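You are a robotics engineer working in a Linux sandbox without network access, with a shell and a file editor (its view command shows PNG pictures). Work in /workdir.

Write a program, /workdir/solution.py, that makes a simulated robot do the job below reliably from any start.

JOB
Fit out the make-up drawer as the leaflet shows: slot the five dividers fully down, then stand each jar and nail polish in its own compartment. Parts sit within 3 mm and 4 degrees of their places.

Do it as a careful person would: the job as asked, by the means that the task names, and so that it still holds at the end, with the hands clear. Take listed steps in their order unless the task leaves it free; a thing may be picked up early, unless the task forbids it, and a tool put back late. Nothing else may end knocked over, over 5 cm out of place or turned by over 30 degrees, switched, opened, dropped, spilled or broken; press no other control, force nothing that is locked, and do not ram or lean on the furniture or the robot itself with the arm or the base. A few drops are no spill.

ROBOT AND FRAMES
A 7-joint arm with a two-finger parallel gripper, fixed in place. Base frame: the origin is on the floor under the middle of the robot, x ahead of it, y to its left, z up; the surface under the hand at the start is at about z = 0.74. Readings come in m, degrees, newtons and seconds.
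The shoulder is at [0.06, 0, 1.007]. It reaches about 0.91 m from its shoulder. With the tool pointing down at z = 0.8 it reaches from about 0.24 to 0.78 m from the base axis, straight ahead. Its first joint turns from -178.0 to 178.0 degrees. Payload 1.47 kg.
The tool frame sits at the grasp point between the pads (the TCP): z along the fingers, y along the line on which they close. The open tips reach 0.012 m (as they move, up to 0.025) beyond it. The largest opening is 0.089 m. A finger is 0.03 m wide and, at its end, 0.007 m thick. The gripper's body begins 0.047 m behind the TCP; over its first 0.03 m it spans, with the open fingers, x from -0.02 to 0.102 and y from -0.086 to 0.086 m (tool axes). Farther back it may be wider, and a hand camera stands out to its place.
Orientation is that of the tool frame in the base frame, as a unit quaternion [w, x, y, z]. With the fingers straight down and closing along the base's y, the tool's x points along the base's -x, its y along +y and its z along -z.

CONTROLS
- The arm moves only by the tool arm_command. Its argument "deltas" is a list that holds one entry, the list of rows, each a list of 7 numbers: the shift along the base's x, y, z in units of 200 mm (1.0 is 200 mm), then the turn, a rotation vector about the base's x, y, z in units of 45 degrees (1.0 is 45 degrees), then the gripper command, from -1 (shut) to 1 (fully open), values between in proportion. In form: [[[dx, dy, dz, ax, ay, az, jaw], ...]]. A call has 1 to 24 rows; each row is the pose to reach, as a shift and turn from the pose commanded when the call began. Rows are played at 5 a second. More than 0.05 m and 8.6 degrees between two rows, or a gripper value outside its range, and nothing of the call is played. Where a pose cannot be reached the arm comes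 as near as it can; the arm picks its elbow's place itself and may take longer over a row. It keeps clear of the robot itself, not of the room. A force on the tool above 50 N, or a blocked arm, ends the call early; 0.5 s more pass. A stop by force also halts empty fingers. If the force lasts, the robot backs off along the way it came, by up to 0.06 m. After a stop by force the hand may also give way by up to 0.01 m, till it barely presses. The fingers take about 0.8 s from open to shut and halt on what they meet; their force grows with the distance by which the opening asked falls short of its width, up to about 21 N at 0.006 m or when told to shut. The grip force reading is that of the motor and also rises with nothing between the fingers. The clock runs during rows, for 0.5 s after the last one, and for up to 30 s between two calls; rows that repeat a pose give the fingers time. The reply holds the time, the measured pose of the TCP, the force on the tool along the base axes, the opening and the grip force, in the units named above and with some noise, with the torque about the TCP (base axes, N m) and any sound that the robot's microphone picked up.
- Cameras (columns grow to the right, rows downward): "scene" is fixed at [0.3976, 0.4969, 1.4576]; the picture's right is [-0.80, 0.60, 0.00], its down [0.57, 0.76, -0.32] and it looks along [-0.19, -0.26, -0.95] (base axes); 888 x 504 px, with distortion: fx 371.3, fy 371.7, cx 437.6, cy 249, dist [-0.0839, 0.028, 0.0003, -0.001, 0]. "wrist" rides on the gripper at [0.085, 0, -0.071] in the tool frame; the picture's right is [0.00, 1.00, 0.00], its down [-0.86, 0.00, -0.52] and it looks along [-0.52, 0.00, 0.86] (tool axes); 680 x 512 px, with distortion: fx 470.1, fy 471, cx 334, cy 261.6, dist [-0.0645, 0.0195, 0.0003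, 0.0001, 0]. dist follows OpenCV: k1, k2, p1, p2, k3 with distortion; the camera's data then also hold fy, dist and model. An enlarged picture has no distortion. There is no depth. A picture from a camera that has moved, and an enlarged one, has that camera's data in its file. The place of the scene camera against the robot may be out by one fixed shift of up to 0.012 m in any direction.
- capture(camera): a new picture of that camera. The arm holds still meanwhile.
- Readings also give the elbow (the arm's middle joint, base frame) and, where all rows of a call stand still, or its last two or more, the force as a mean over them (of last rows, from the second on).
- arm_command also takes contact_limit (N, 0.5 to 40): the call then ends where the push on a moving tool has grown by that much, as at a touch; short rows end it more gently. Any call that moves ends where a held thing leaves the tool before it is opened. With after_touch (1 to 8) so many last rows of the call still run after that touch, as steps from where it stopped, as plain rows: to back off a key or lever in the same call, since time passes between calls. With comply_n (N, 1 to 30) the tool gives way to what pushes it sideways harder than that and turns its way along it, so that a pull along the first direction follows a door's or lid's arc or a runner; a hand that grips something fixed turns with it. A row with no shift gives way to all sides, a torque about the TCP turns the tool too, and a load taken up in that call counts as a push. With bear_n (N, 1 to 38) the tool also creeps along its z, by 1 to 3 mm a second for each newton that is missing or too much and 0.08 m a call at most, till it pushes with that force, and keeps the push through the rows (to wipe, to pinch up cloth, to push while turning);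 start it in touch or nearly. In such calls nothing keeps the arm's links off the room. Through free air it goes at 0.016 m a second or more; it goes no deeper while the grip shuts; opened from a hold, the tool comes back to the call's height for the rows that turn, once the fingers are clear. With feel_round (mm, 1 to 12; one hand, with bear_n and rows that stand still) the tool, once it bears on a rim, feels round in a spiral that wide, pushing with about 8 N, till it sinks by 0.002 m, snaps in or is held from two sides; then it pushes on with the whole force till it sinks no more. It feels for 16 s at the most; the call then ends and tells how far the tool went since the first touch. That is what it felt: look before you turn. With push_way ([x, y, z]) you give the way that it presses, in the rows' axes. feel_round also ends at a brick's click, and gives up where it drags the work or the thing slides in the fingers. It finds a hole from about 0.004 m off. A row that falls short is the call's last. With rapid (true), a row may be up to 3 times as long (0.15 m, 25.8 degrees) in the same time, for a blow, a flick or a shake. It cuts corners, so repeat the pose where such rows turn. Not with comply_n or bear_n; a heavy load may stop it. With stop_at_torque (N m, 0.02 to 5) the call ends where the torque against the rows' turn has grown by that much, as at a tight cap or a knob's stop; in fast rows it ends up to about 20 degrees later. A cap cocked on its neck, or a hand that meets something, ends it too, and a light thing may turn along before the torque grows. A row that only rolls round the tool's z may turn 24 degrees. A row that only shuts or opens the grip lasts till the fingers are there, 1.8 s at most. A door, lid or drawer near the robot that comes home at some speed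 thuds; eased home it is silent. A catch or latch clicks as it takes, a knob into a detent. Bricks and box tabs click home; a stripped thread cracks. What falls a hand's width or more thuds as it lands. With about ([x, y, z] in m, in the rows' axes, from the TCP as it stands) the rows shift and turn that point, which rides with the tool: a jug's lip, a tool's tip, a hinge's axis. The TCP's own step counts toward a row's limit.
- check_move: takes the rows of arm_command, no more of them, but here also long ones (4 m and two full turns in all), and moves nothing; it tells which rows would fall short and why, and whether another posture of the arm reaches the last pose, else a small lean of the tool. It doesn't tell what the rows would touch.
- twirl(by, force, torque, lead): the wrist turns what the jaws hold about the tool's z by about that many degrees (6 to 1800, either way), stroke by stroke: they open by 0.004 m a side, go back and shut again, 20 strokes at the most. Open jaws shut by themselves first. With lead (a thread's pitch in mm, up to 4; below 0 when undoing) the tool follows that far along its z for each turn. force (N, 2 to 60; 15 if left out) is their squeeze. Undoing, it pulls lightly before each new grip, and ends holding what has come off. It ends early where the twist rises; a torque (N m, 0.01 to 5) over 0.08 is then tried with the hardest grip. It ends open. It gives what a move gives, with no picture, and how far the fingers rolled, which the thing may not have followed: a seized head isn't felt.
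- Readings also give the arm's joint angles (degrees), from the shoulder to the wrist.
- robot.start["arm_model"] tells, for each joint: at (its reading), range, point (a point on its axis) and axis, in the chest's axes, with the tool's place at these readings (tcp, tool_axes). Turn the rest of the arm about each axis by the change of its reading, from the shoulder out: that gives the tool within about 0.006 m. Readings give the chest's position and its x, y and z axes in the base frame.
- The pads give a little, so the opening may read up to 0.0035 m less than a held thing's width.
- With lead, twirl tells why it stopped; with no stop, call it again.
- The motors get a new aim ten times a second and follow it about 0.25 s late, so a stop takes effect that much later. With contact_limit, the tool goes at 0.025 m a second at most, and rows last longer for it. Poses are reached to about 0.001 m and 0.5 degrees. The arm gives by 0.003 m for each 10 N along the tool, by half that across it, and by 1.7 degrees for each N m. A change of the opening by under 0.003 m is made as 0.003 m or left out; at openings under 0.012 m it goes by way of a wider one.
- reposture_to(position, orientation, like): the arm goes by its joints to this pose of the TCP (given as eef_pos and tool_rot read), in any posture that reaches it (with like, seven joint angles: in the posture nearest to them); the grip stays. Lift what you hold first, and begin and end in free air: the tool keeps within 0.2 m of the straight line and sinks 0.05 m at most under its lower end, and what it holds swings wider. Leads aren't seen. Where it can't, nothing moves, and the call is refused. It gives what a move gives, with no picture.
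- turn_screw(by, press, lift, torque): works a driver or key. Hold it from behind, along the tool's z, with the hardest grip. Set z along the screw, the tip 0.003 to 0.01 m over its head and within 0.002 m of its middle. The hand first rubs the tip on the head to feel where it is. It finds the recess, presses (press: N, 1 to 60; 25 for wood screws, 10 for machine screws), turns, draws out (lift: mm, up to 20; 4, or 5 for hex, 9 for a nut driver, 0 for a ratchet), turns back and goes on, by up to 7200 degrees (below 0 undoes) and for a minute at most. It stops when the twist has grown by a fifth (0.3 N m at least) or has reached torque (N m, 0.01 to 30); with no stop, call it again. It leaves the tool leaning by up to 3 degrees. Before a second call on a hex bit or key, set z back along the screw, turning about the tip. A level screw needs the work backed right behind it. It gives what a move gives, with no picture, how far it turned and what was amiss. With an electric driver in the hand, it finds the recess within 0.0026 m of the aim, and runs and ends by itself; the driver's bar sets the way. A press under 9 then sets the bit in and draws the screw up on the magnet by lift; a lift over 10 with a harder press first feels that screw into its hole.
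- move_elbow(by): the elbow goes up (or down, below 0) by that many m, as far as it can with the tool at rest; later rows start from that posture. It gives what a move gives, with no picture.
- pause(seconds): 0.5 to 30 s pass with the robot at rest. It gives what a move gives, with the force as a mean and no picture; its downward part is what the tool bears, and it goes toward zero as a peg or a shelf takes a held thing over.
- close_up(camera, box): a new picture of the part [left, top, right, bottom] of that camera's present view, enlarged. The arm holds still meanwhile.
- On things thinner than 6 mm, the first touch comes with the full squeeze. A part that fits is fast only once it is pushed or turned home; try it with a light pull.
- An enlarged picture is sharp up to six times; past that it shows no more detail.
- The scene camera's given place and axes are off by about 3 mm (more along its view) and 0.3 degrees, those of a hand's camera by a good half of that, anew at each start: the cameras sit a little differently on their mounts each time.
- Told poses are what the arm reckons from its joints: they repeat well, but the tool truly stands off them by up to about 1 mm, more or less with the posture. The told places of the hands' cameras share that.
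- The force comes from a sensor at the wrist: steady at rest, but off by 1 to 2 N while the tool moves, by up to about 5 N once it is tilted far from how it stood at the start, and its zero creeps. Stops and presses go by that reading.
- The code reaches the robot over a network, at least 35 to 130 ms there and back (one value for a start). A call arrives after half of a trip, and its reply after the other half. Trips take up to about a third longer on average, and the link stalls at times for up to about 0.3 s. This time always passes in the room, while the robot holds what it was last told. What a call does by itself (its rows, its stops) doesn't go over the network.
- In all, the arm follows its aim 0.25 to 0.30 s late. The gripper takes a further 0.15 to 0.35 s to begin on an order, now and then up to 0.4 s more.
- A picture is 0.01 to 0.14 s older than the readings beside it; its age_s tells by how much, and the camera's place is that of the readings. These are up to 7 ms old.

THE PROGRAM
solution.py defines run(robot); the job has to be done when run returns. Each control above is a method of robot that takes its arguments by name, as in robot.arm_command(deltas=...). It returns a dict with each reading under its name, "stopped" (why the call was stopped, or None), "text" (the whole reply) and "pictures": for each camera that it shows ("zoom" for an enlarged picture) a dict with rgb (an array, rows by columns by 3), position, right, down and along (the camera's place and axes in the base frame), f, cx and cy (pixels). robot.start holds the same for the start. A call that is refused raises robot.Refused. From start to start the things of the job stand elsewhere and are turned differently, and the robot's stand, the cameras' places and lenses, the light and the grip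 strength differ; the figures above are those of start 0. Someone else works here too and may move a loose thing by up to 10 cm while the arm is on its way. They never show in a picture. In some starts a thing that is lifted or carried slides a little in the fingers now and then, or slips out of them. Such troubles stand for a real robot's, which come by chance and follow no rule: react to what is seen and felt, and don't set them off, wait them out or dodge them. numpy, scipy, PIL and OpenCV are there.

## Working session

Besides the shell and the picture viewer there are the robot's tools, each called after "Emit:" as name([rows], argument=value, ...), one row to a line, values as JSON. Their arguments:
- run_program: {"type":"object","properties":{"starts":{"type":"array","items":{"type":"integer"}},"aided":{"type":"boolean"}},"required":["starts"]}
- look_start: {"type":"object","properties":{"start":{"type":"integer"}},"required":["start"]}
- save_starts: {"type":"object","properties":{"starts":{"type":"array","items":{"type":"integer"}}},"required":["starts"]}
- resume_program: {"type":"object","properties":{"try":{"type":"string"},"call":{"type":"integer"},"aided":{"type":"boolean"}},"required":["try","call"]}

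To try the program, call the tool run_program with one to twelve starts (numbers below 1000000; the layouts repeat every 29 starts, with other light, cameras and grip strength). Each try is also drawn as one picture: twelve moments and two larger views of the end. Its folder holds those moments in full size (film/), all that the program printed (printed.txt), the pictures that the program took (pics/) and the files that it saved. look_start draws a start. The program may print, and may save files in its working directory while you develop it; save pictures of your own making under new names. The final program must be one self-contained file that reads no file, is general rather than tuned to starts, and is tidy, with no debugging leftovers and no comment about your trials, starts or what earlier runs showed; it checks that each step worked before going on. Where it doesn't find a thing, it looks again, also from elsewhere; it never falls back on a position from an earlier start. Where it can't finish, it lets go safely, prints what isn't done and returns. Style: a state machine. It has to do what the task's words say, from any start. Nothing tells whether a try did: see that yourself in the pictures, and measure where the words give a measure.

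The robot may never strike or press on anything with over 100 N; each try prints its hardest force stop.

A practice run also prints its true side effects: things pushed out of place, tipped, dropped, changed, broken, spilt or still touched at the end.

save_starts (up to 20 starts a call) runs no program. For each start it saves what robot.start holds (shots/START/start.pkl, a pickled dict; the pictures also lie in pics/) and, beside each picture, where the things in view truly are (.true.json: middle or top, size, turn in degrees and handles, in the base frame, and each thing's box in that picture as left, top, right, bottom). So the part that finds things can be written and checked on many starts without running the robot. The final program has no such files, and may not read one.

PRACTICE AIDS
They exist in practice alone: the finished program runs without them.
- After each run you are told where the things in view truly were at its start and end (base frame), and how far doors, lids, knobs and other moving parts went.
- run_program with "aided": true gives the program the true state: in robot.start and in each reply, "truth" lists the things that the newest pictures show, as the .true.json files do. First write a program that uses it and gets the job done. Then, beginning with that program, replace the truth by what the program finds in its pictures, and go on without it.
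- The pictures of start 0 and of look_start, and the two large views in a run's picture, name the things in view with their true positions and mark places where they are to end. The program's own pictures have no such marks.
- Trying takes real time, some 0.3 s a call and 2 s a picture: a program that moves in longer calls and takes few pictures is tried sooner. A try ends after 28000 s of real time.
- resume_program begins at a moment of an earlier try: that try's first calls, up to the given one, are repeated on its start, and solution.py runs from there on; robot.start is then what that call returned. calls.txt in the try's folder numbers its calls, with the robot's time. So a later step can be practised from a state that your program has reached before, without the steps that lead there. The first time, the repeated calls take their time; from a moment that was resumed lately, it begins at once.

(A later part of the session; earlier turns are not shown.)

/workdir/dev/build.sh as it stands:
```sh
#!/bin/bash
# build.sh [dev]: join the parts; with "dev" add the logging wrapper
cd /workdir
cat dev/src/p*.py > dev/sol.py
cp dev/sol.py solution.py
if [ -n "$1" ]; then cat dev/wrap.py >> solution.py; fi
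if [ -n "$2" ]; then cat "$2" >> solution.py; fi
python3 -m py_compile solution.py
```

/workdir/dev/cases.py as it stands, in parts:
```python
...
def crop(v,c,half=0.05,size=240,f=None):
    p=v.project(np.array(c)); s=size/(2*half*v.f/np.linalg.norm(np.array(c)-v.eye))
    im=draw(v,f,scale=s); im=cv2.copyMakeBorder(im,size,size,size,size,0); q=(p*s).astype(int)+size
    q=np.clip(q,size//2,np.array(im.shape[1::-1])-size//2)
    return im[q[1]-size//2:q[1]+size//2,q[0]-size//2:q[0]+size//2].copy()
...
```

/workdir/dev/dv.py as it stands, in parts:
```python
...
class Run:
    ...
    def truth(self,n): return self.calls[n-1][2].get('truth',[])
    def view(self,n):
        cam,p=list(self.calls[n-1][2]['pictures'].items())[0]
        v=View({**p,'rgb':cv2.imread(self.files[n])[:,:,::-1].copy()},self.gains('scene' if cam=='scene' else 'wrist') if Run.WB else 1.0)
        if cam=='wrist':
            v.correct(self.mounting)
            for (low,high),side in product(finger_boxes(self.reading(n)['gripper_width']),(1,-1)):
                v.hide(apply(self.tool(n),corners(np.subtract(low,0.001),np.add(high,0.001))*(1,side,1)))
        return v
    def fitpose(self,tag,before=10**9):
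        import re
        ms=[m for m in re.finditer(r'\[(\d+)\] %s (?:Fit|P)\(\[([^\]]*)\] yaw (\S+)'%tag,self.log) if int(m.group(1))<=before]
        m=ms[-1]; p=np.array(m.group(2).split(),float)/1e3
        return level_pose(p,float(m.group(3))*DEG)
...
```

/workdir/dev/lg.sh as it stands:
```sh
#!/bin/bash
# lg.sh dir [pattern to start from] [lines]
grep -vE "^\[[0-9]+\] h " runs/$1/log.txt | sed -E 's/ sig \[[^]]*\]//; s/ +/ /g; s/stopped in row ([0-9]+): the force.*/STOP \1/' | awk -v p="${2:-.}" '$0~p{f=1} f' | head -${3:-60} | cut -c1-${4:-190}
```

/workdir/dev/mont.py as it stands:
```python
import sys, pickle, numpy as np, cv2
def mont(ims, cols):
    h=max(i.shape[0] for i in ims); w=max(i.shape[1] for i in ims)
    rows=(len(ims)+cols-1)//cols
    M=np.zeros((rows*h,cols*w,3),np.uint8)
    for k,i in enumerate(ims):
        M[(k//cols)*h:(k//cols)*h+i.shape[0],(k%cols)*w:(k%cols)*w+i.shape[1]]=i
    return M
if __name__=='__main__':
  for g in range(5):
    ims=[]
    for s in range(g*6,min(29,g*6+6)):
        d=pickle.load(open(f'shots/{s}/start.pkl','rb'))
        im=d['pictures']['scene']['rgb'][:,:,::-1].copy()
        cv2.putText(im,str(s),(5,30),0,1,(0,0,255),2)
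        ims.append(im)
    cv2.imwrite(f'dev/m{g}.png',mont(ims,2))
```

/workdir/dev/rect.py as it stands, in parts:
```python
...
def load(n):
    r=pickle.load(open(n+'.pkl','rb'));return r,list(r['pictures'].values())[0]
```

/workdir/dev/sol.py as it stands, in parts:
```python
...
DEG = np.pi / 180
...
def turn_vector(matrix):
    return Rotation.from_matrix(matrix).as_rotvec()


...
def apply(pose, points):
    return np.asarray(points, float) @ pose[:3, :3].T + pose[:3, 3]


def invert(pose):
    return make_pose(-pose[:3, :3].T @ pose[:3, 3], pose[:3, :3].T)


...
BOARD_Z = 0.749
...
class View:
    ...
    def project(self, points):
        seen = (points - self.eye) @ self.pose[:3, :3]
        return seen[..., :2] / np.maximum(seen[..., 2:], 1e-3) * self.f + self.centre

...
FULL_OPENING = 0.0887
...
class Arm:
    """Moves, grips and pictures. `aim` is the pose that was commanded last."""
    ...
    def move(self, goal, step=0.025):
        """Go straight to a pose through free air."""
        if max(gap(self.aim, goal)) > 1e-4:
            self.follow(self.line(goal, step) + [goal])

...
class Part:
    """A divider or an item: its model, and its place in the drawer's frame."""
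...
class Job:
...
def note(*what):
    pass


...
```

```bash
cd /workdir; cat > dev/xitem.py <<'E'


# ======== practice only: let go of an item somewhere over the drawer
_play = Arm.play
_DROP = {'job': None, 'seen': set(), 'rng': None}


def _drop_play(self, path, **options):
    job = _DROP['job']
    if job and job.hold is not None and job.part in job.items and job.move.final and not job.move.slight and job.part.name not in _DROP['seen'] and len(path) <= 24:
        local = [apply(invert(job.drawer.pose), p[:3, 3]) for p in path]
        over = [i for i, p in enumerate(local) if abs(p[0]) < 0.16 and abs(p[1]) < 0.12]
        if over and job.part.colour_wanted:
            n = max(1, int(_DROP['rng'].choice(over[:max(1, len(over) - 3)])) - 1)
            _DROP['seen'].add(job.part.name)
            wide = self.opening + 0.008
            rows = [[*((p[:3, 3] - self.aim[:3, 3]) / 0.2), *(turn_vector(p[:3, :3] @ self.aim[:3, :3].T) / (45 * DEG)),
                     -1.0 if i < n - 1 else 2 * wide / FULL_OPENING - 1] for i, p in enumerate(path[:n + 4])]
            self.reading = self.robot.arm_command(deltas=[np.array(rows).tolist()])
            self.aim = self.pose
            self.asked = wide
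            note('DROPPED', job.part.name, local[n] * 1e3)
            return 'let go: the held thing left the tool'
    return _play(self, path, **options)


Arm.play = _drop_play
_init, _recover = Job.__init__, Job.recover


def _drop_init(self, robot):
    _init(self, robot)
    _DROP['job'] = self
    _DROP['rng'] = np.random.default_rng(int(robot.start['pictures']['scene']['rgb'].astype(np.int64).sum()))


def _drop_recover(self):
    if self.part and self.part.failures >= 5:
        self.part.picks = 99
    return _recover(self)


Part.colour_wanted = True
Job.__init__, Job.recover, Job.MOST_TROUBLES = _drop_init, _drop_recover, 60
E
dev/build.sh dev dev/xitem.py
```

```text
(no output)
```

Emit:
run_program(starts=[1,2,4,6,10,13], aided=true)

```text
start 1: the program ran to its end; ended at 1245 s after 793 calls; force stops 0; side effects: none; picture: runs/024_start1/film.png
truly, at the start (base frame, m): make-up drawer middle [0.286, 0.518, 0.788], turned -46.0 degrees; long divider middle [0.053, 0.744, 0.769], turned 44.0 degrees; long divider middle [0.077, 0.72, 0.769], turned 44.0 degrees; short divider middle [0.1, 0.696, 0.769], turned 44.0 degrees; short divider middle [0.124, 0.671, 0.769], turned 44.0 degrees; short divider middle [0.148, 0.647, 0.769], turned 44.0 degrees; pink jar middle [0.602, 0.424, 0.777], turned 3.0 degrees; blue jar middle [0.395, 0.139, 0.777], turned -164.0 degrees; yellow jar middle [0.277, 0.279, 0.777], turned -171.0 degrees; red nail polish middle [0.546, 0.473, 0.779], turned 121.0 degrees; purple nail polish middle [0.448, 0.379, 0.779], turned 117.0 degrees; teal nail polish middle [0.368, 0.248, 0.779], turned -113.0 degrees; green work board middle [0.279, 0.511, 0.751], turned -46.0 degrees
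truly, at the end (base frame, m): make-up drawer middle [0.286, 0.518, 0.788], turned -46.0 degrees; long divider middle [0.273, 0.504, 0.775], turned 134.0 degrees; long divider middle [0.318, 0.548, 0.775], turned 134.0 degrees; short divider middle [0.25, 0.573, 0.775], turned 44.0 degrees; short divider middle [0.295, 0.526, 0.775], turned 44.0 degrees; short divider middle [0.341, 0.479, 0.775], turned 44.0 degrees; pink jar middle [0.273, 0.641, 0.783], turned 92.0 degrees; blue jar middle [0.319, 0.594, 0.783], turned 160.0 degrees; yellow jar middle [0.322, 0.415, 0.779], turned -136.0 degrees; red nail polish middle [0.182, 0.552, 0.785], turned 125.0 degrees; purple nail polish middle [0.319, 0.503, 0.785], turned -142.0 degrees; teal nail polish middle [0.296, 0.411, 0.812], turned -72.0 degrees; green work board middle [0.279, 0.511, 0.751], turned -46.0 degrees
Not done: yellow jar, teal nail polish - there is no way to take it

start 2: the program ran to its end; ended at 1661 s after 1090 calls; force stops 0; side effects: none; picture: runs/024_start2/film.png
truly, at the start (base frame, m): make-up drawer middle [0.292, 0.442, 0.788], turned -45.0 degrees; long divider middle [0.056, 0.665, 0.769], turned 45.0 degrees; long divider middle [0.08, 0.641, 0.769], turned 45.0 degrees; short divider middle [0.104, 0.617, 0.769], turned 45.0 degrees; short divider middle [0.128, 0.593, 0.769], turned 45.0 degrees; short divider middle [0.151, 0.569, 0.769], turned 45.0 degrees; pink jar middle [0.604, 0.308, 0.777], turned 31.0 degrees; blue jar middle [0.381, 0.091, 0.777], turned -50.0 degrees; yellow jar middle [0.481, 0.252, 0.777], turned -135.0 degrees; red nail polish middle [0.472, 0.355, 0.779], turned 62.0 degrees; purple nail polish middle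 [0.521, 0.441, 0.779], turned -144.0 degrees; teal nail polish middle [0.364, 0.178, 0.779], turned -140.0 degrees; green work board middle [0.285, 0.435, 0.751], turned -45.0 degrees; drawer leaflet middle [0.515, 0.671, 0.873], turned -40.0 degrees
truly, at the end (base frame, m): make-up drawer middle [0.292, 0.442, 0.788], turned -45.0 degrees; long divider middle [0.278, 0.428, 0.775], turned 135.0 degrees; long divider middle [0.324, 0.473, 0.775], turned 135.0 degrees; short divider middle [0.255, 0.496, 0.775], turned 45.0 degrees; short divider middle [0.301, 0.45, 0.775], turned 45.0 degrees; short divider middle [0.347, 0.404, 0.775], turned 45.0 degrees; pink jar middle [0.277, 0.565, 0.783], turned 88.0 degrees; blue jar middle [0.323, 0.517, 0.783], turned -132.0 degrees; yellow jar middle [0.414, 0.425, 0.783], turned 14.0 degrees; red nail polish middle [0.189, 0.476, 0.785], turned -119.0 degrees; purple nail polish middle [0.324, 0.426, 0.785], turned -150.0 degrees; teal nail polish middle [0.324, 0.336, 0.785], turned 15.0 degrees; green work board middle [0.285, 0.435, 0.751], turned -45.0 degrees; drawer leaflet middle [0.515, 0.671, 0.873], turned -40.0 degrees
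The drawer is fitted out.

start 4: the program ran to its end; ended at 1354 s after 892 calls; force stops 0; side effects: md polish red on the floor; picture: runs/024_start4/film.png
truly, at the start (base frame, m): make-up drawer middle [0.344, 0.436, 0.788], turned -43.0 degrees; long divider middle [0.101, 0.652, 0.769], turned 47.0 degrees; long divider middle [0.125, 0.629, 0.769], turned 47.0 degrees; short divider middle [0.15, 0.606, 0.769], turned 47.0 degrees; short divider middle [0.175, 0.582, 0.769], turned 47.0 degrees; short divider middle [0.199, 0.559, 0.769], turned 47.0 degrees; pink jar middle [0.67, 0.28, 0.777], turned -130.0 degrees; blue jar middle [0.448, 0.097, 0.777], turned 127.0 degrees; yellow jar middle [0.531, 0.204, 0.777], turned 62.0 degrees; red nail polish middle [0.482, 0.258, 0.779], turned 75.0 degrees; purple nail polish middle [0.534, 0.478, 0.779], turned 131.0 degrees; teal nail polish middle [0.565, 0.351, 0.779], turned -11.0 degrees; green work board middle [0.337, 0.429, 0.751], turned -43.0 degrees
truly, at the end (base frame, m): make-up drawer middle [0.344, 0.437, 0.788], turned -43.0 degrees; long divider middle [0.331, 0.423, 0.775], turned 137.0 degrees; long divider middle [0.375, 0.469, 0.775], turned 137.0 degrees; short divider middle [0.305, 0.49, 0.775], turned 47.0 degrees; short divider middle [0.353, 0.446, 0.775], turned 47.0 degrees; short divider middle [0.4, 0.401, 0.775], turned 47.0 degrees; pink jar middle [0.325, 0.558, 0.783], turned -2.0 degrees; blue jar middle [0.42, 0.383, 0.779], turned 135.0 degrees; yellow jar middle [0.468, 0.424, 0.783], turned -138.0 degrees; purple nail polish middle [0.376, 0.424, 0.785], turned 150.0 degrees; teal nail polish middle [0.38, 0.333, 0.785], turned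 61.0 degrees; folded teal t-shirt middle [0.737, 0.054, 0.771], turned -44.0 degrees; folded teal t-shirt middle [0.74, 0.064, 0.75], turned -46.0 degrees
Not done: blue jar, red nail polish - the red nail polish is not found

start 6: the program ran to its end; ended at 1256 s after 875 calls; force stops 0; side effects: none; picture: runs/024_start6/film.png
truly, at the start (base frame, m): make-up drawer middle [0.346, 0.443, 0.788], turned -45.0 degrees; long divider middle [0.108, 0.664, 0.769], turned 45.0 degrees; long divider middle [0.132, 0.64, 0.769], turned 45.0 degrees; short divider middle [0.156, 0.616, 0.769], turned 45.0 degrees; short divider middle [0.181, 0.592, 0.769], turned 45.0 degrees; short divider middle [0.205, 0.568, 0.769], turned 45.0 degrees; pink jar middle [0.655, 0.284, 0.777], turned -140.0 degrees; blue jar middle [0.453, 0.136, 0.777], turned 55.0 degrees; yellow jar middle [0.226, 0.319, 0.777], turned -111.0 degrees; red nail polish middle [0.449, 0.262, 0.779], turned 10.0 degrees; purple nail polish middle [0.623, 0.374, 0.779], turned -153.0 degrees; teal nail polish middle [0.555, 0.359, 0.779], turned 42.0 degrees; green work board middle [0.339, 0.436, 0.751], turned -45.0 degrees
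truly, at the end (base frame, m): make-up drawer middle [0.347, 0.443, 0.788], turned -45.0 degrees; long divider middle [0.333, 0.429, 0.775], turned 135.0 degrees; long divider middle [0.378, 0.474, 0.775], turned 135.0 degrees; short divider middle [0.309, 0.497, 0.775], turned 45.0 degrees; short divider middle [0.355, 0.452, 0.775], turned 46.0 degrees; short divider middle [0.402, 0.406, 0.775], turned 45.0 degrees; pink jar middle [0.331, 0.563, 0.783], turned 162.0 degrees; blue jar middle [0.377, 0.519, 0.783], turned 63.0 degrees; yellow jar middle [0.469, 0.429, 0.783], turned 178.0 degrees; red nail polish middle [0.242, 0.475, 0.785], turned 105.0 degrees; purple nail polish middle [0.378, 0.43, 0.785], turned -164.0 degrees; teal nail polish middle [0.38, 0.338, 0.785], turned 151.0 degrees; green work board middle [0.339, 0.436, 0.751], turned -45.0 degrees; drawer leaflet middle [0.552, 0.655, 0.873], turned -48.0 degrees; purple t-shirt middle [0.015, 0.803, 0.773], its own corners (two of the hem, then the upper outer ends) [[0.071, 0.779, 0.741], [0.002, 0.781, 0.741], [-0.052, 0.886, 0.744], [0.021, 0.849, 0.741]], the middle of its top edge [0.028, 0.833, 0.802], 18% lying open
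The drawer is fitted out.

start 10: the program ran to its end; ended at 1324 s after 902 calls; force stops 0; side effects: none; picture: runs/024_start10/film.png
truly, at the start (base frame, m): make-up drawer middle [0.234, 0.488, 0.788], turned -42.0 degrees; long divider middle [-0.014, 0.697, 0.769], turned 48.0 degrees; long divider middle [0.011, 0.675, 0.769], turned 48.0 degrees; short divider middle [0.036, 0.652, 0.769], turned 48.0 degrees; short divider middle [0.062, 0.629, 0.769], turned 48.0 degrees; short divider middle [0.087, 0.606, 0.769], turned 48.0 degrees; pink jar middle [0.481, 0.351, 0.777], turned -6.0 degrees; blue jar middle [0.361, 0.192, 0.777], turned 163.0 degrees; yellow jar middle [0.421, 0.241, 0.777], turned -21.0 degrees; red nail polish middle [0.419, 0.405, 0.779], turned 155.0 degrees; purple nail polish middle [0.403, 0.547, 0.779], turned 157.0 degrees; teal nail polish middle [0.365, 0.307, 0.779], turned -103.0 degrees; green work board middle [0.228, 0.48, 0.751], turned -42.0 degrees
truly, at the end (base frame, m): make-up drawer middle [0.234, 0.488, 0.788], turned -42.0 degrees; long divider middle [0.221, 0.473, 0.775], turned 138.0 degrees; long divider middle [0.264, 0.521, 0.775], turned 138.0 degrees; short divider middle [0.194, 0.54, 0.775], turned 48.0 degrees; short divider middle [0.243, 0.497, 0.775], turned 48.0 degrees; short divider middle [0.291, 0.454, 0.775], turned 48.0 degrees; pink jar middle [0.684, 0.675, 0.765], turned 45.0 degrees; blue jar middle [0.261, 0.566, 0.783], turned -146.0 degrees; yellow jar middle [0.359, 0.479, 0.783], turned -163.0 degrees; red nail polish middle [0.127, 0.515, 0.785], turned 172.0 degrees; purple nail polish middle [0.268, 0.475, 0.785], turned -34.0 degrees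; teal nail polish middle [0.272, 0.385, 0.785], turned -52.0 degrees; green work board middle [0.228, 0.48, 0.751], turned -42.0 degrees
Not done: pink jar - the pink jar is not found

start 13: the program ran to its end; ended at 1372 s after 897 calls; force stops 0; side effects: none; picture: runs/024_start13/film.png
truly, at the start (base frame, m): make-up drawer middle [0.271, 0.46, 0.788], turned -47.0 degrees; long divider middle [0.041, 0.691, 0.769], turned 43.0 degrees; long divider middle [0.065, 0.666, 0.769], turned 43.0 degrees; short divider middle [0.088, 0.641, 0.769], turned 43.0 degrees; short divider middle [0.111, 0.616, 0.769], turned 43.0 degrees; short divider middle [0.134, 0.591, 0.769], turned 43.0 degrees; pink jar middle [0.565, 0.31, 0.777], turned 32.0 degrees; blue jar middle [0.381, 0.103, 0.777], turned 132.0 degrees; yellow jar middle [0.476, 0.192, 0.777], turned -62.0 degrees; red nail polish middle [0.449, 0.329, 0.779], turned 113.0 degrees; purple nail polish middle [0.528, 0.405, 0.779], turned 15.0 degrees; teal nail polish middle [0.4, 0.276, 0.779], turned -35.0 degrees; folded teal t-shirt middle [0.631, 0.09, 0.771], turned -44.0 degrees; folded teal t-shirt middle [0.634, 0.099, 0.75], turned -46.0 degrees
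truly, at the end (base frame, m): make-up drawer middle [0.271, 0.46, 0.788], turned -47.0 degrees; long divider middle [0.256, 0.446, 0.775], turned 133.0 degrees; long divider middle [0.303, 0.49, 0.775], turned 133.0 degrees; short divider middle [0.235, 0.516, 0.775], turned 43.0 degrees; short divider middle [0.279, 0.468, 0.775], turned 43.0 degrees; short divider middle [0.324, 0.421, 0.775], turned 43.0 degrees; pink jar middle [0.415, 0.362, 0.773], turned 133.0 degrees; blue jar middle [0.353, 0.307, 0.773], turned -47.0 degrees; yellow jar middle [0.504, 0.34, 0.777], turned -87.0 degrees; red nail polish middle [0.552, 0.202, 0.769], turned 154.0 degrees; purple nail polish middle [0.396, 0.433, 0.787], turned -4.0 degrees; teal nail polish middle [0.3, 0.354, 0.785], turned 5.0 degrees; folded teal t-shirt middle [0.627, 0.092, 0.771], turned -46.0 degrees; folded teal t-shirt middle [0.632, 0.101, 0.75], turned -47.0 degrees; chest leaflet middle [0.841, 0.402, 0.873], turned -45.0 degrees
Not done: pink jar, yellow jar, blue jar, purple nail polish, red nail polish - the fingers met something
```

```bash
cd /workdir; cat > dev/li.py <<'E'
import sys; sys.path.insert(0,'/workdir/dev')
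from dv import *
for d in sorted(glob.glob('runs/%s_*'%sys.argv[1])):
    r=Run(d); D=r.fitpose('drawer'); D[2,3]=BOARD_Z; print('==',d)
    L=r.log.split('\n'); cur={}
    for i,l in enumerate(L):
        m=re.match(r'\[(\d+)\] DROPPED (\w+) (jar|nail polish)',l)
        if not m: continue
        n=int(m.group(1)); name=m.group(2)+' '+m.group(3)
        t=next((t for k in range(n+1,len(r.calls)+1) if isinstance(r.calls[k-1][2],dict) and r.calls[k-1][2].get('pictures') for t in r.truth(k) if t['name']==name),None)
        ev=[]; part=''
        for x in L[i+2:]:
            mm=re.match(r'\[\d+\] == \w+ (.*)',x)
            if mm: part=mm.group(1)
            if part==name:
                if 'TROUBLE' in x: ev.append({'has moved':'mv','no way':'NOWAY','met some':'MET','not where':'nw','not found':'nf','between':'BETW','left the':'LEFT','in the way':'INWAY','does not stand':'NOTSTAND'}.get(next((k for k in ('has moved','no way','met some','not where','not found','between','left the','in the way','does not stand') if k in x),''),x[-40:]))
                if '] move ' in x: ev.append('F' if 'move True' in x else 'm')
        print('  ',n,name,(apply(invert(D),t['centre'])*1e3).round() if t else None,'tilt',t and t.get('tilt',0),' '.join(ev))
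E
python3 dev/li.py 024
```

```text
== runs/024_start1
   373 pink jar [-36.  66.  34.] tilt 0 mv F MET F
   396 yellow jar [136. -59.  96.] tilt 0 mv mv NOWAY NOWAY NOWAY
   417 blue jar [29. 61. 56.] tilt 53 nw m F mv mv F
   444 teal nail polish [ 83. -79.  63.] tilt 113 mv NOWAY NOWAY NOWAY NOWAY
   475 purple nail polish [218.  14.  18.] tilt 90 nw m F
   511 red nail polish [-28.   7.  36.] tilt 0 mv F
== runs/024_start10
   349 pink jar [211. 429.  16.] tilt 90 nw nf nf nf nf
   372 yellow jar [175. -54.  25.] tilt 90 mv m F
   393 blue jar [98. -3. 53.] tilt 42 nw F LEFT F
   420 teal nail polish [256. -84.  18.] tilt 90 mv m F mv mv F
   452 purple nail polish [ 79. 214.   9.] tilt 90 nw m m F
   483 red nail polish [219.  63.  18.] tilt 90 mv m F
== runs/024_start13
   399 pink jar [167.  24.  25.] tilt 90 mv NOWAY NOWAY NOWAY NOWAY
   424 yellow jar [232.  77.  25.] tilt 90 mv m F INWAY F mv mv F INWAY
   447 blue jar [166. -58.  24.] tilt 90 nw NOWAY NOWAY NOWAY NOWAY
   476 teal nail polish [235. -41.  18.] tilt 90 mv m F
   514 purple nail polish [105.  62.  38.] tilt 48 nw nw nf m MET m MET
   547 red nail polish [380.  21.  20.] tilt 62 nw m MET m MET m MET m MET
== runs/024_start2
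   445 pink jar [-28.  61.  34.] tilt 0 mv F
   468 yellow jar [178. -44.  24.] tilt 90 mv m MET m MET m F
   491 blue jar [64. 40. 74.] tilt 0 nw m F
   518 teal nail polish [ 137. -172.   18.] tilt 90 mv m m F
   556 purple nail polish [162. 150.  30.] tilt 0 F 5] TROUBLE carry_item the arm fell short F
   675 red nail polish [237. -22.  18.] tilt 90 nw m F
== runs/024_start4
   364 pink jar [282. 229.  15.] tilt 90 nw m m F
   389 yellow jar [183.  41.  28.] tilt 0 mv F
   410 blue jar [92. -0. 30.] tilt 90 mv m 41] TROUBLE pick_item the arm fell short m 55] TROUBLE pick_item the arm fell short m 57] TROUBLE pick_item the arm fell short m 69] TROUBLE pick_item the arm fell short
   437 teal nail polish [181.  -4.  18.] tilt 90 mv m F
   471 purple nail polish [127. 179.  17.] tilt 91 mv m m F
   500 red nail polish [ 259. -449. -731.] tilt 90 nw nf nf nf nf
== runs/024_start6
   345 pink jar [99. 58. 56.] tilt 47 nw m MET m F
   376 yellow jar [ 28. -61.  34.] tilt 0 nw F F
   399 blue jar [26. 61. 56.] tilt 53 mv m F
   433 teal nail polish [229.  36.  18.] tilt 90 mv m F
   468 purple nail polish [97. -3. 36.] tilt 0 nw F
   499 red nail polish [231. -65.  18.] tilt 90 mv m F
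```

```bash
cd /workdir; dev/lg.sh 024_start4 "DROPPED blue" 400 210 | grep -A7 "== plan_move blue" | head -24; python3 - <<'E'
import pickle
st,c=pickle.load(open('runs/024_start4/calls.pkl','rb'))
for n in range(536,543):
    r=c[n-1][2]; print(n,c[n-1][0],r if isinstance(r,str) else (r['eef_pos'],r['joint angles'],r['force'],r['stopped'],[l for l in r['text'].split('\n') if 'reach' in l]))
E
cat > dev/crop.py <<'E'
import sys; sys.path.insert(0,'/workdir/dev')
from dv import *
# crop.py run name call  (run name call)... : last wrist views before the call, round the item
ims=[]
a=sys.argv[1:]
for d,name,n in zip(a[::3],a[1::3],a[2::3]):
    r=Run('runs/'+d); ns=[k for k in r.files if k<=int(n)][-3:]
    t=[t for k in ns for t in r.truth(k) if t['name'].startswith(name)][-1]
    for k in ns:
        v=r.view(k); c=v.project(np.array(t['centre'])).astype(int).clip(0,700)
        im=cv2.copyMakeBorder(v.rgb[:,:,::-1].astype(np.uint8),400,400,400,400,0)[c[1]+275:c[1]+525,c[0]+275:c[0]+525]
        ims.append(im)
cv2.imwrite('/tmp/m.png',mont(ims,6))
E
grep -nE "TROUBLE (plan_move|pick_item)" runs/024_start13/log.txt runs/024_start1/log.txt | cut -c1-100
```

```text
[636] == plan_move blue jar
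[636] move False P([405.6 373.7 795.3] yaw 50.88 tilt 143.3) P([ 79.7 514.5 794. ] yaw -120.00 tilt 126.0) 0.054 [15.8225 2.0831 45.0239] 54 False
[636] == pick_item blue jar
[640] hover Fit([439. 403.2 779.5] yaw -130.97 tilt 90.00 sup 0.93 n 40)
[640] refined P([439.1 403.4 779.5] yaw -135.65 tilt 90.0)
[641] TROUBLE pick_item the arm fell short
[641] == recover blue jar
[643] == find_item blue jar
--
[650] == plan_move blue jar
[650] move False P([405.3 374.9 795.3] yaw 50.93 tilt 143.3) P([461.9 154.6 794. ] yaw -120.00 tilt 126.0) 0.054 [15.8225 2.0831 45.0239] 54 False
[650] == pick_item blue jar
[654] hover Fit([439.4 403.5 779.5] yaw -132.04 tilt 90.00 sup 0.93 n 40)
[654] refined P([439.5 403.6 779.5] yaw -130.88 tilt 90.0)
[655] TROUBLE pick_item the arm fell short
[655] == recover blue jar
[657] == find_item teal nail polish
--
[852] == plan_move blue jar
[852] move False P([406.1 373.9 795.3] yaw 51.00 tilt 143.3) P([479. 172.8 794. ] yaw -120.00 tilt 126.0) 0.054 [15.8225 2.0831 45.0239] 54 False
[852] == pick_item blue jar
[856] hover Fit([438.8 403.6 779.5] yaw -133.40 tilt 90.00 sup 0.91 n 39)
[856] refined P([439.1 403.9 779.5] yaw -144.22 tilt 90.0)
[857] TROUBLE pick_item the arm fell short
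536 arm_command ([0.5789, 0.3407, 0.9003], [38.5, 21.4, -2.5, 106.7, -21.2, 35.2, 141.7], [0.3, -0.5, -0.1], None, [])
537 arm_command ([0.4995, 0.2053, 0.9002], [14.0, 4.6, 12.1, 124.2, -4.8, 47.1, -0.5], [-0.1, 0.0, -0.8], None, [])
538 arm_command ([0.471, 0.1716, 0.8997], [11.2, 0.1, 11.5, 128.5, -0.4, 51.3, -41.3], [0.0, 0.5, -0.9], None, [])
539 arm_command ([0.4707, 0.1716, 0.8786], [11.3, 2.2, 11.5, 129.9, -0.7, 48.0, -41.4], [-0.3, 0.5, -0.7], None, [])
540 arm_command ([0.4707, 0.1718, 0.863], [11.3, 3.9, 11.5, 130.9, -1.2, 45.5, -41.0], [-0.3, 0.7, -1.0], None, [])
541 arm_command ([0.4712, 0.1703, 0.8638], [11.1, 3.6, 11.4, 131.3, -0.7, 45.0, -41.7], [-0.5, 0.2, -1.0], None, [])
542 arm_command ([0.4709, 0.1708, 0.7962], [11.6, 12.1, 10.8, 133.9, -3.7, 33.9, -39.5], [0.0, 0.5, -0.9], None, [])
runs/024_start13/log.txt:410:[563] TROUBLE plan_move there is no way to take it
runs/024_start13/log.txt:416:[569] TROUBLE plan_move there is no way to take it
runs/024_start13/log.txt:449:[629] TROUBLE pick_item the yellow jar has moved
runs/024_start13/log.txt:458:[639] TROUBLE plan_move there is no way to take it
runs/024_start13/log.txt:464:[645] TROUBLE plan_move there is no way to take it
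runs/024_start13/log.txt:521:[747] TROUBLE pick_item the fingers met something
runs/024_start13/log.txt:531:[769] TROUBLE pick_item the fingers met something
runs/024_start13/log.txt:536:[775] TROUBLE plan_move there is no way to take it
runs/024_start13/log.txt:541:[779] TROUBLE plan_move there is no way to take it
runs/024_start13/log.txt:564:[813] TROUBLE plan_move there is no way to take it
runs/024_start13/log.txt:569:[817] TROUBLE plan_move there is no way to take it
runs/024_start13/log.txt:583:[839] TROUBLE pick_item the fingers met something
runs/024_start13/log.txt:593:[855] TROUBLE pick_item the fingers met something
runs/024_start13/log.txt:603:[877] TROUBLE pick_item the fingers met something
runs/024_start13/log.txt:612:[895] TROUBLE pick_item the fingers met something
runs/024_start1/log.txt:398:[537] TROUBLE pick_item the fingers met something
runs/024_start1/log.txt:424:[580] TROUBLE plan_move there is no way to take it
runs/024_start1/log.txt:448:[619] TROUBLE pick_item the blue jar has moved
runs/024_start1/log.txt:458:[631] TROUBLE plan_move there is no way to take it
runs/024_start1/log.txt:464:[637] TROUBLE plan_move there is no way to take it
runs/024_start1/log.txt:518:[745] TROUBLE plan_move there is no way to take it
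runs/024_start1/log.txt:524:[751] TROUBLE plan_move there is no way to take it
runs/024_start1/log.txt:545:[786] TROUBLE plan_move there is no way to take it
runs/024_start1/log.txt:551:[792] TROUBLE plan_move there is no way to take it
```

```bash
cd /workdir; python3 - <<'E'
import pickle
st,c=pickle.load(open('runs/024_start4/calls.pkl','rb'))
for n in range(637,644):
    r=c[n-1][2]; print(n,c[n-1][0],r if isinstance(r,str) else (r['eef_pos'],r['joint angles'],r['force'],r['stopped'],[l for l in r['text'].split('\n') if 'reach' in l]))
E
python3 dev/crop.py 024_start4 blue 640 024_start1 yellow 580 024_start13 pink 563 024_start13 red 839 024_start13 purple 747 024_start1 teal 637;  dev/lg.sh 024_start13 "^.(73|74|83)[0-9]. " 400 210 | grep -E "^.(73|74|83)" | grep -E "move|locate|hover"
```

```text
637 arm_command ([0.4448, 0.4336, 0.9392], [46.6, 22.5, 2.2, 92.0, -1.1, 65.7, -13.3], [-0.1, 0.2, 0.1], None, [])
638 reposture_to ([0.3747, 0.3521, 0.9301], [41.7, -11.4, 2.9, 149.7, -44.9, 7.4, 40.0], [2.1, -0.5, -0.4], None, [])
639 arm_command ([0.375, 0.3524, 0.8455], [29.4, 4.7, 12.1, 140.3, -105.9, 4.8, 98.0], [1.4, -1.1, 0.0], None, [])
[731] locate red nail polish Fit([543.2 223. 754.6] yaw 13.50 tilt 52.94 sup 0.69 n 117)
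[738] locate red nail polish Fit([540.7 223.7 755.7] yaw 131.70 tilt 62.87 sup 0.78 n 135)
[738] == plan_move red nail polish
[738] move False P([579. 182.8 788.4] yaw 133.07 tilt 129.1) P([431. 201.4 813.7] yaw 150.00 tilt 168.0) 0.0382 [ 3.5334 0. 64.6713] 12 False
[743] hover Fit([540.8 223.8 755.7] yaw 133.06 tilt 62.87 sup 0.55 n 47)
[831] locate purple nail polish Fit([376.4 440.9 767. ] yaw 144.69 tilt 46.01 sup 0.52 n 127)
[831] == plan_move purple nail polish
[831] move False P([416.3 431.6 820.2] yaw 134.72 tilt 157.7) P([429.4 224.8 815.3] yaw -120.00 tilt 144.0) 0.0212 [10.1781 -5.8763 66.332 ] 36 False
[835] hover Fit([378.5 442.6 768.3] yaw 158.21 tilt 46.06 sup 0.59 n 51)Traceback (most recent call last):
  File "<stdin>", line 4, in <module>
KeyError: 'eef_pos'
```

View /tmp/m.png

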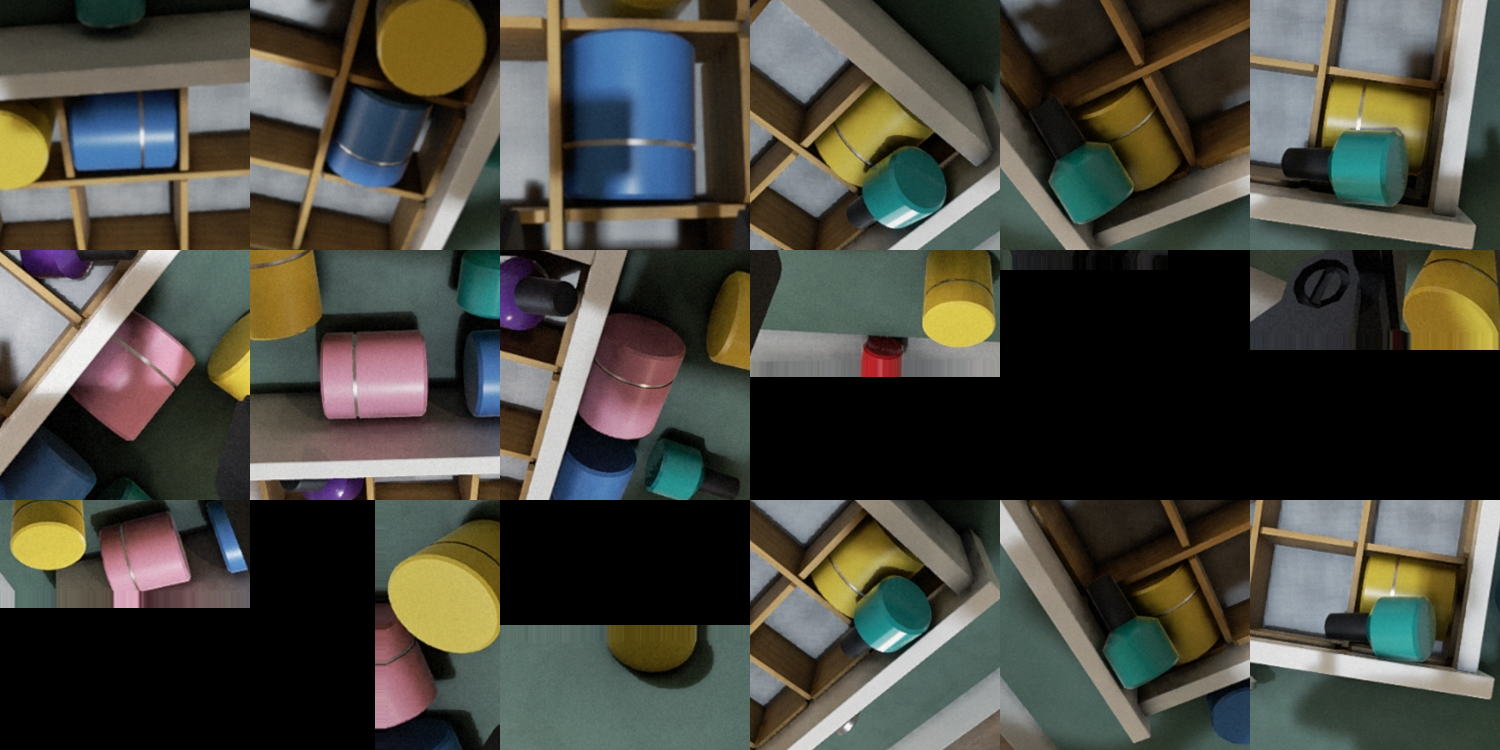

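```bash
cd /workdir; python3 - <<'E'
import pickle,glob,numpy as np
st,c=pickle.load(open('runs/024_start4/calls.pkl','rb'))
for n in (641,642):
    r=c[n-1][2]; print(n,c[n-1][0],(r['eef_pos'],r['joint angles'],r['force'],r['stopped']),r['text'][:300])
for d in sorted(glob.glob('runs/02[1-4]*')):
    st,c=pickle.load(open(d+'/calls.pkl','rb'))
    J=np.array([r['joint angles'] for _,_,r in c if isinstance(r,dict) and 'joint angles' in r])
    if J[:,5].min()<15: print(d, 'minJ6',J[:,5].min(),(J[:,5]<15).sum(),'J3',J[:,2].min(),J[:,2].max(),'J5',J[:,4].min(),J[:,4].max())
print(st['arm_model']['range'])
E
```

```text
641 arm_command ([0.3871, 0.3641, 0.823], [28.4, 11.5, 13.6, 135.0, -115.5, 5.9, 106.6], [-5.2, -2.7, 8.4], None) clock: 952.4
eef_pos: [0.3871, 0.3641, 0.823]
tool_rot: [-0.067, 0.867, 0.387, 0.306]
force: [-5.2, -2.7, 8.4]
torque: [0.28, 0.51, 0.33]
gripper_width: 0.0552
finger_force: 3.6
joint angles: [28.4, 11.5, 13.6, 135.0, -115.5, 5.9, 106.6]
elbow: [0.149, 0.062, 1.2838]
joints allow a turn about the to
642 arm_command ([0.3904, 0.3625, 0.926], [34.6, -7.4, 9.4, 146.5, -43.7, 6.3, 38.8], [1.2, -1.2, -0.2], None) clock: 954.8
eef_pos: [0.3904, 0.3625, 0.926]
tool_rot: [-0.06, 0.869, 0.383, 0.309]
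force: [1.2, -1.2, -0.2]
torque: [0.15, 0.14, 0.14]
gripper_width: 0.0536
finger_force: 0.0
joint angles: [34.6, -7.4, 9.4, 146.5, -43.7, 6.3, 38.8]
elbow: [0.0659, 0.0151, 1.3038]
joints allow a turn about the tool
runs/021_start291 minJ6 13.9 3 J3 -6.7 22.7 J5 -77.0 74.2
runs/021_start292 minJ6 10.5 14 J3 -14.7 23.6 J5 -76.8 75.8
runs/021_start294 minJ6 3.1 24 J3 -6.5 23.4 J5 -76.3 73.0
runs/021_start296 minJ6 4.7 22 J3 -9.0 20.2 J5 -78.1 72.6
runs/021_start297 minJ6 11.4 1 J3 -6.0 16.8 J5 -76.8 76.6
runs/021_start298 minJ6 4.1 3 J3 -10.8 16.4 J5 -76.0 73.2
runs/021_start300 minJ6 12.6 8 J3 -10.1 19.7 J5 -76.5 77.8
runs/021_start303 minJ6 12.2 9 J3 -9.9 24.4 J5 -76.9 77.2
runs/021_start305 minJ6 10.2 3 J3 -9.4 19.7 J5 -76.6 78.1
runs/021_start306 minJ6 -1.8 40 J3 -13.9 26.1 J5 -67.1 73.0
runs/022_start307 minJ6 12.1 15 J3 -13.1 20.0 J5 -77.9 75.2
runs/022_start309 minJ6 14.7 3 J3 -12.0 21.9 J5 -76.6 76.6
runs/022_start312 minJ6 8.5 23 J3 -5.9 18.4 J5 -74.6 109.6
runs/022_start314 minJ6 12.2 7 J3 -13.5 25.6 J5 -77.1 75.7
runs/022_start315 minJ6 14.6 6 J3 -5.4 22.2 J5 -77.8 78.4
runs/022_start316 minJ6 6.8 22 J3 -12.6 20.5 J5 -78.7 69.7
runs/022_start317 minJ6 14.7 3 J3 -10.1 22.4 J5 -76.8 77.1
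runs/023_start322 minJ6 9.8 12 J3 -18.2 24.6 J5 -116.1 160.3
runs/023_start324 minJ6 7.9 22 J3 -9.0 23.0 J5 -77.2 73.1
runs/023_start328 minJ6 13.5 5 J3 -29.1 16.9 J5 -141.3 81.1
runs/023_start331 minJ6 -1.6 21 J3 -15.4 21.3 J5 -114.3 113.4
runs/023_start337 minJ6 5.8 32 J3 -25.9 20.2 J5 -115.7 101.4
runs/023_start339 minJ6 9.4 19 J3 -13.6 24.1 J5 -77.5 160.9
runs/023_start342 minJ6 0.9 8 J3 -12.6 61.8 J5 -75.4 104.2
runs/023_start347 minJ6 13.2 11 J3 -9.0 23.4 J5 -76.5 124.0
runs/024_start1 minJ6 14.3 5 J3 -7.4 22.9 J5 -123.5 98.0
runs/024_start10 minJ6 8.3 3 J3 -18.7 20.4 J5 -105.5 160.7
runs/024_start13 minJ6 3.3 21 J3 -11.7 21.6 J5 -114.8 76.3
runs/024_start2 minJ6 7.0 18 J3 -51.3 25.6 J5 -118.7 110.9
runs/024_start4 minJ6 2.9 51 J3 -22.1 37.7 J5 -116.0 104.1
runs/024_start6 minJ6 4.0 15 J3 -11.1 25.6 J5 -93.7 143.1
[[-175.0, 175.0], [-116.0, 118.0], [-175.0, 175.0], [-3.0, 181.0], [-175.0, 175.0], [-95.0, 178.0], [-175.0, 175.0]]
```

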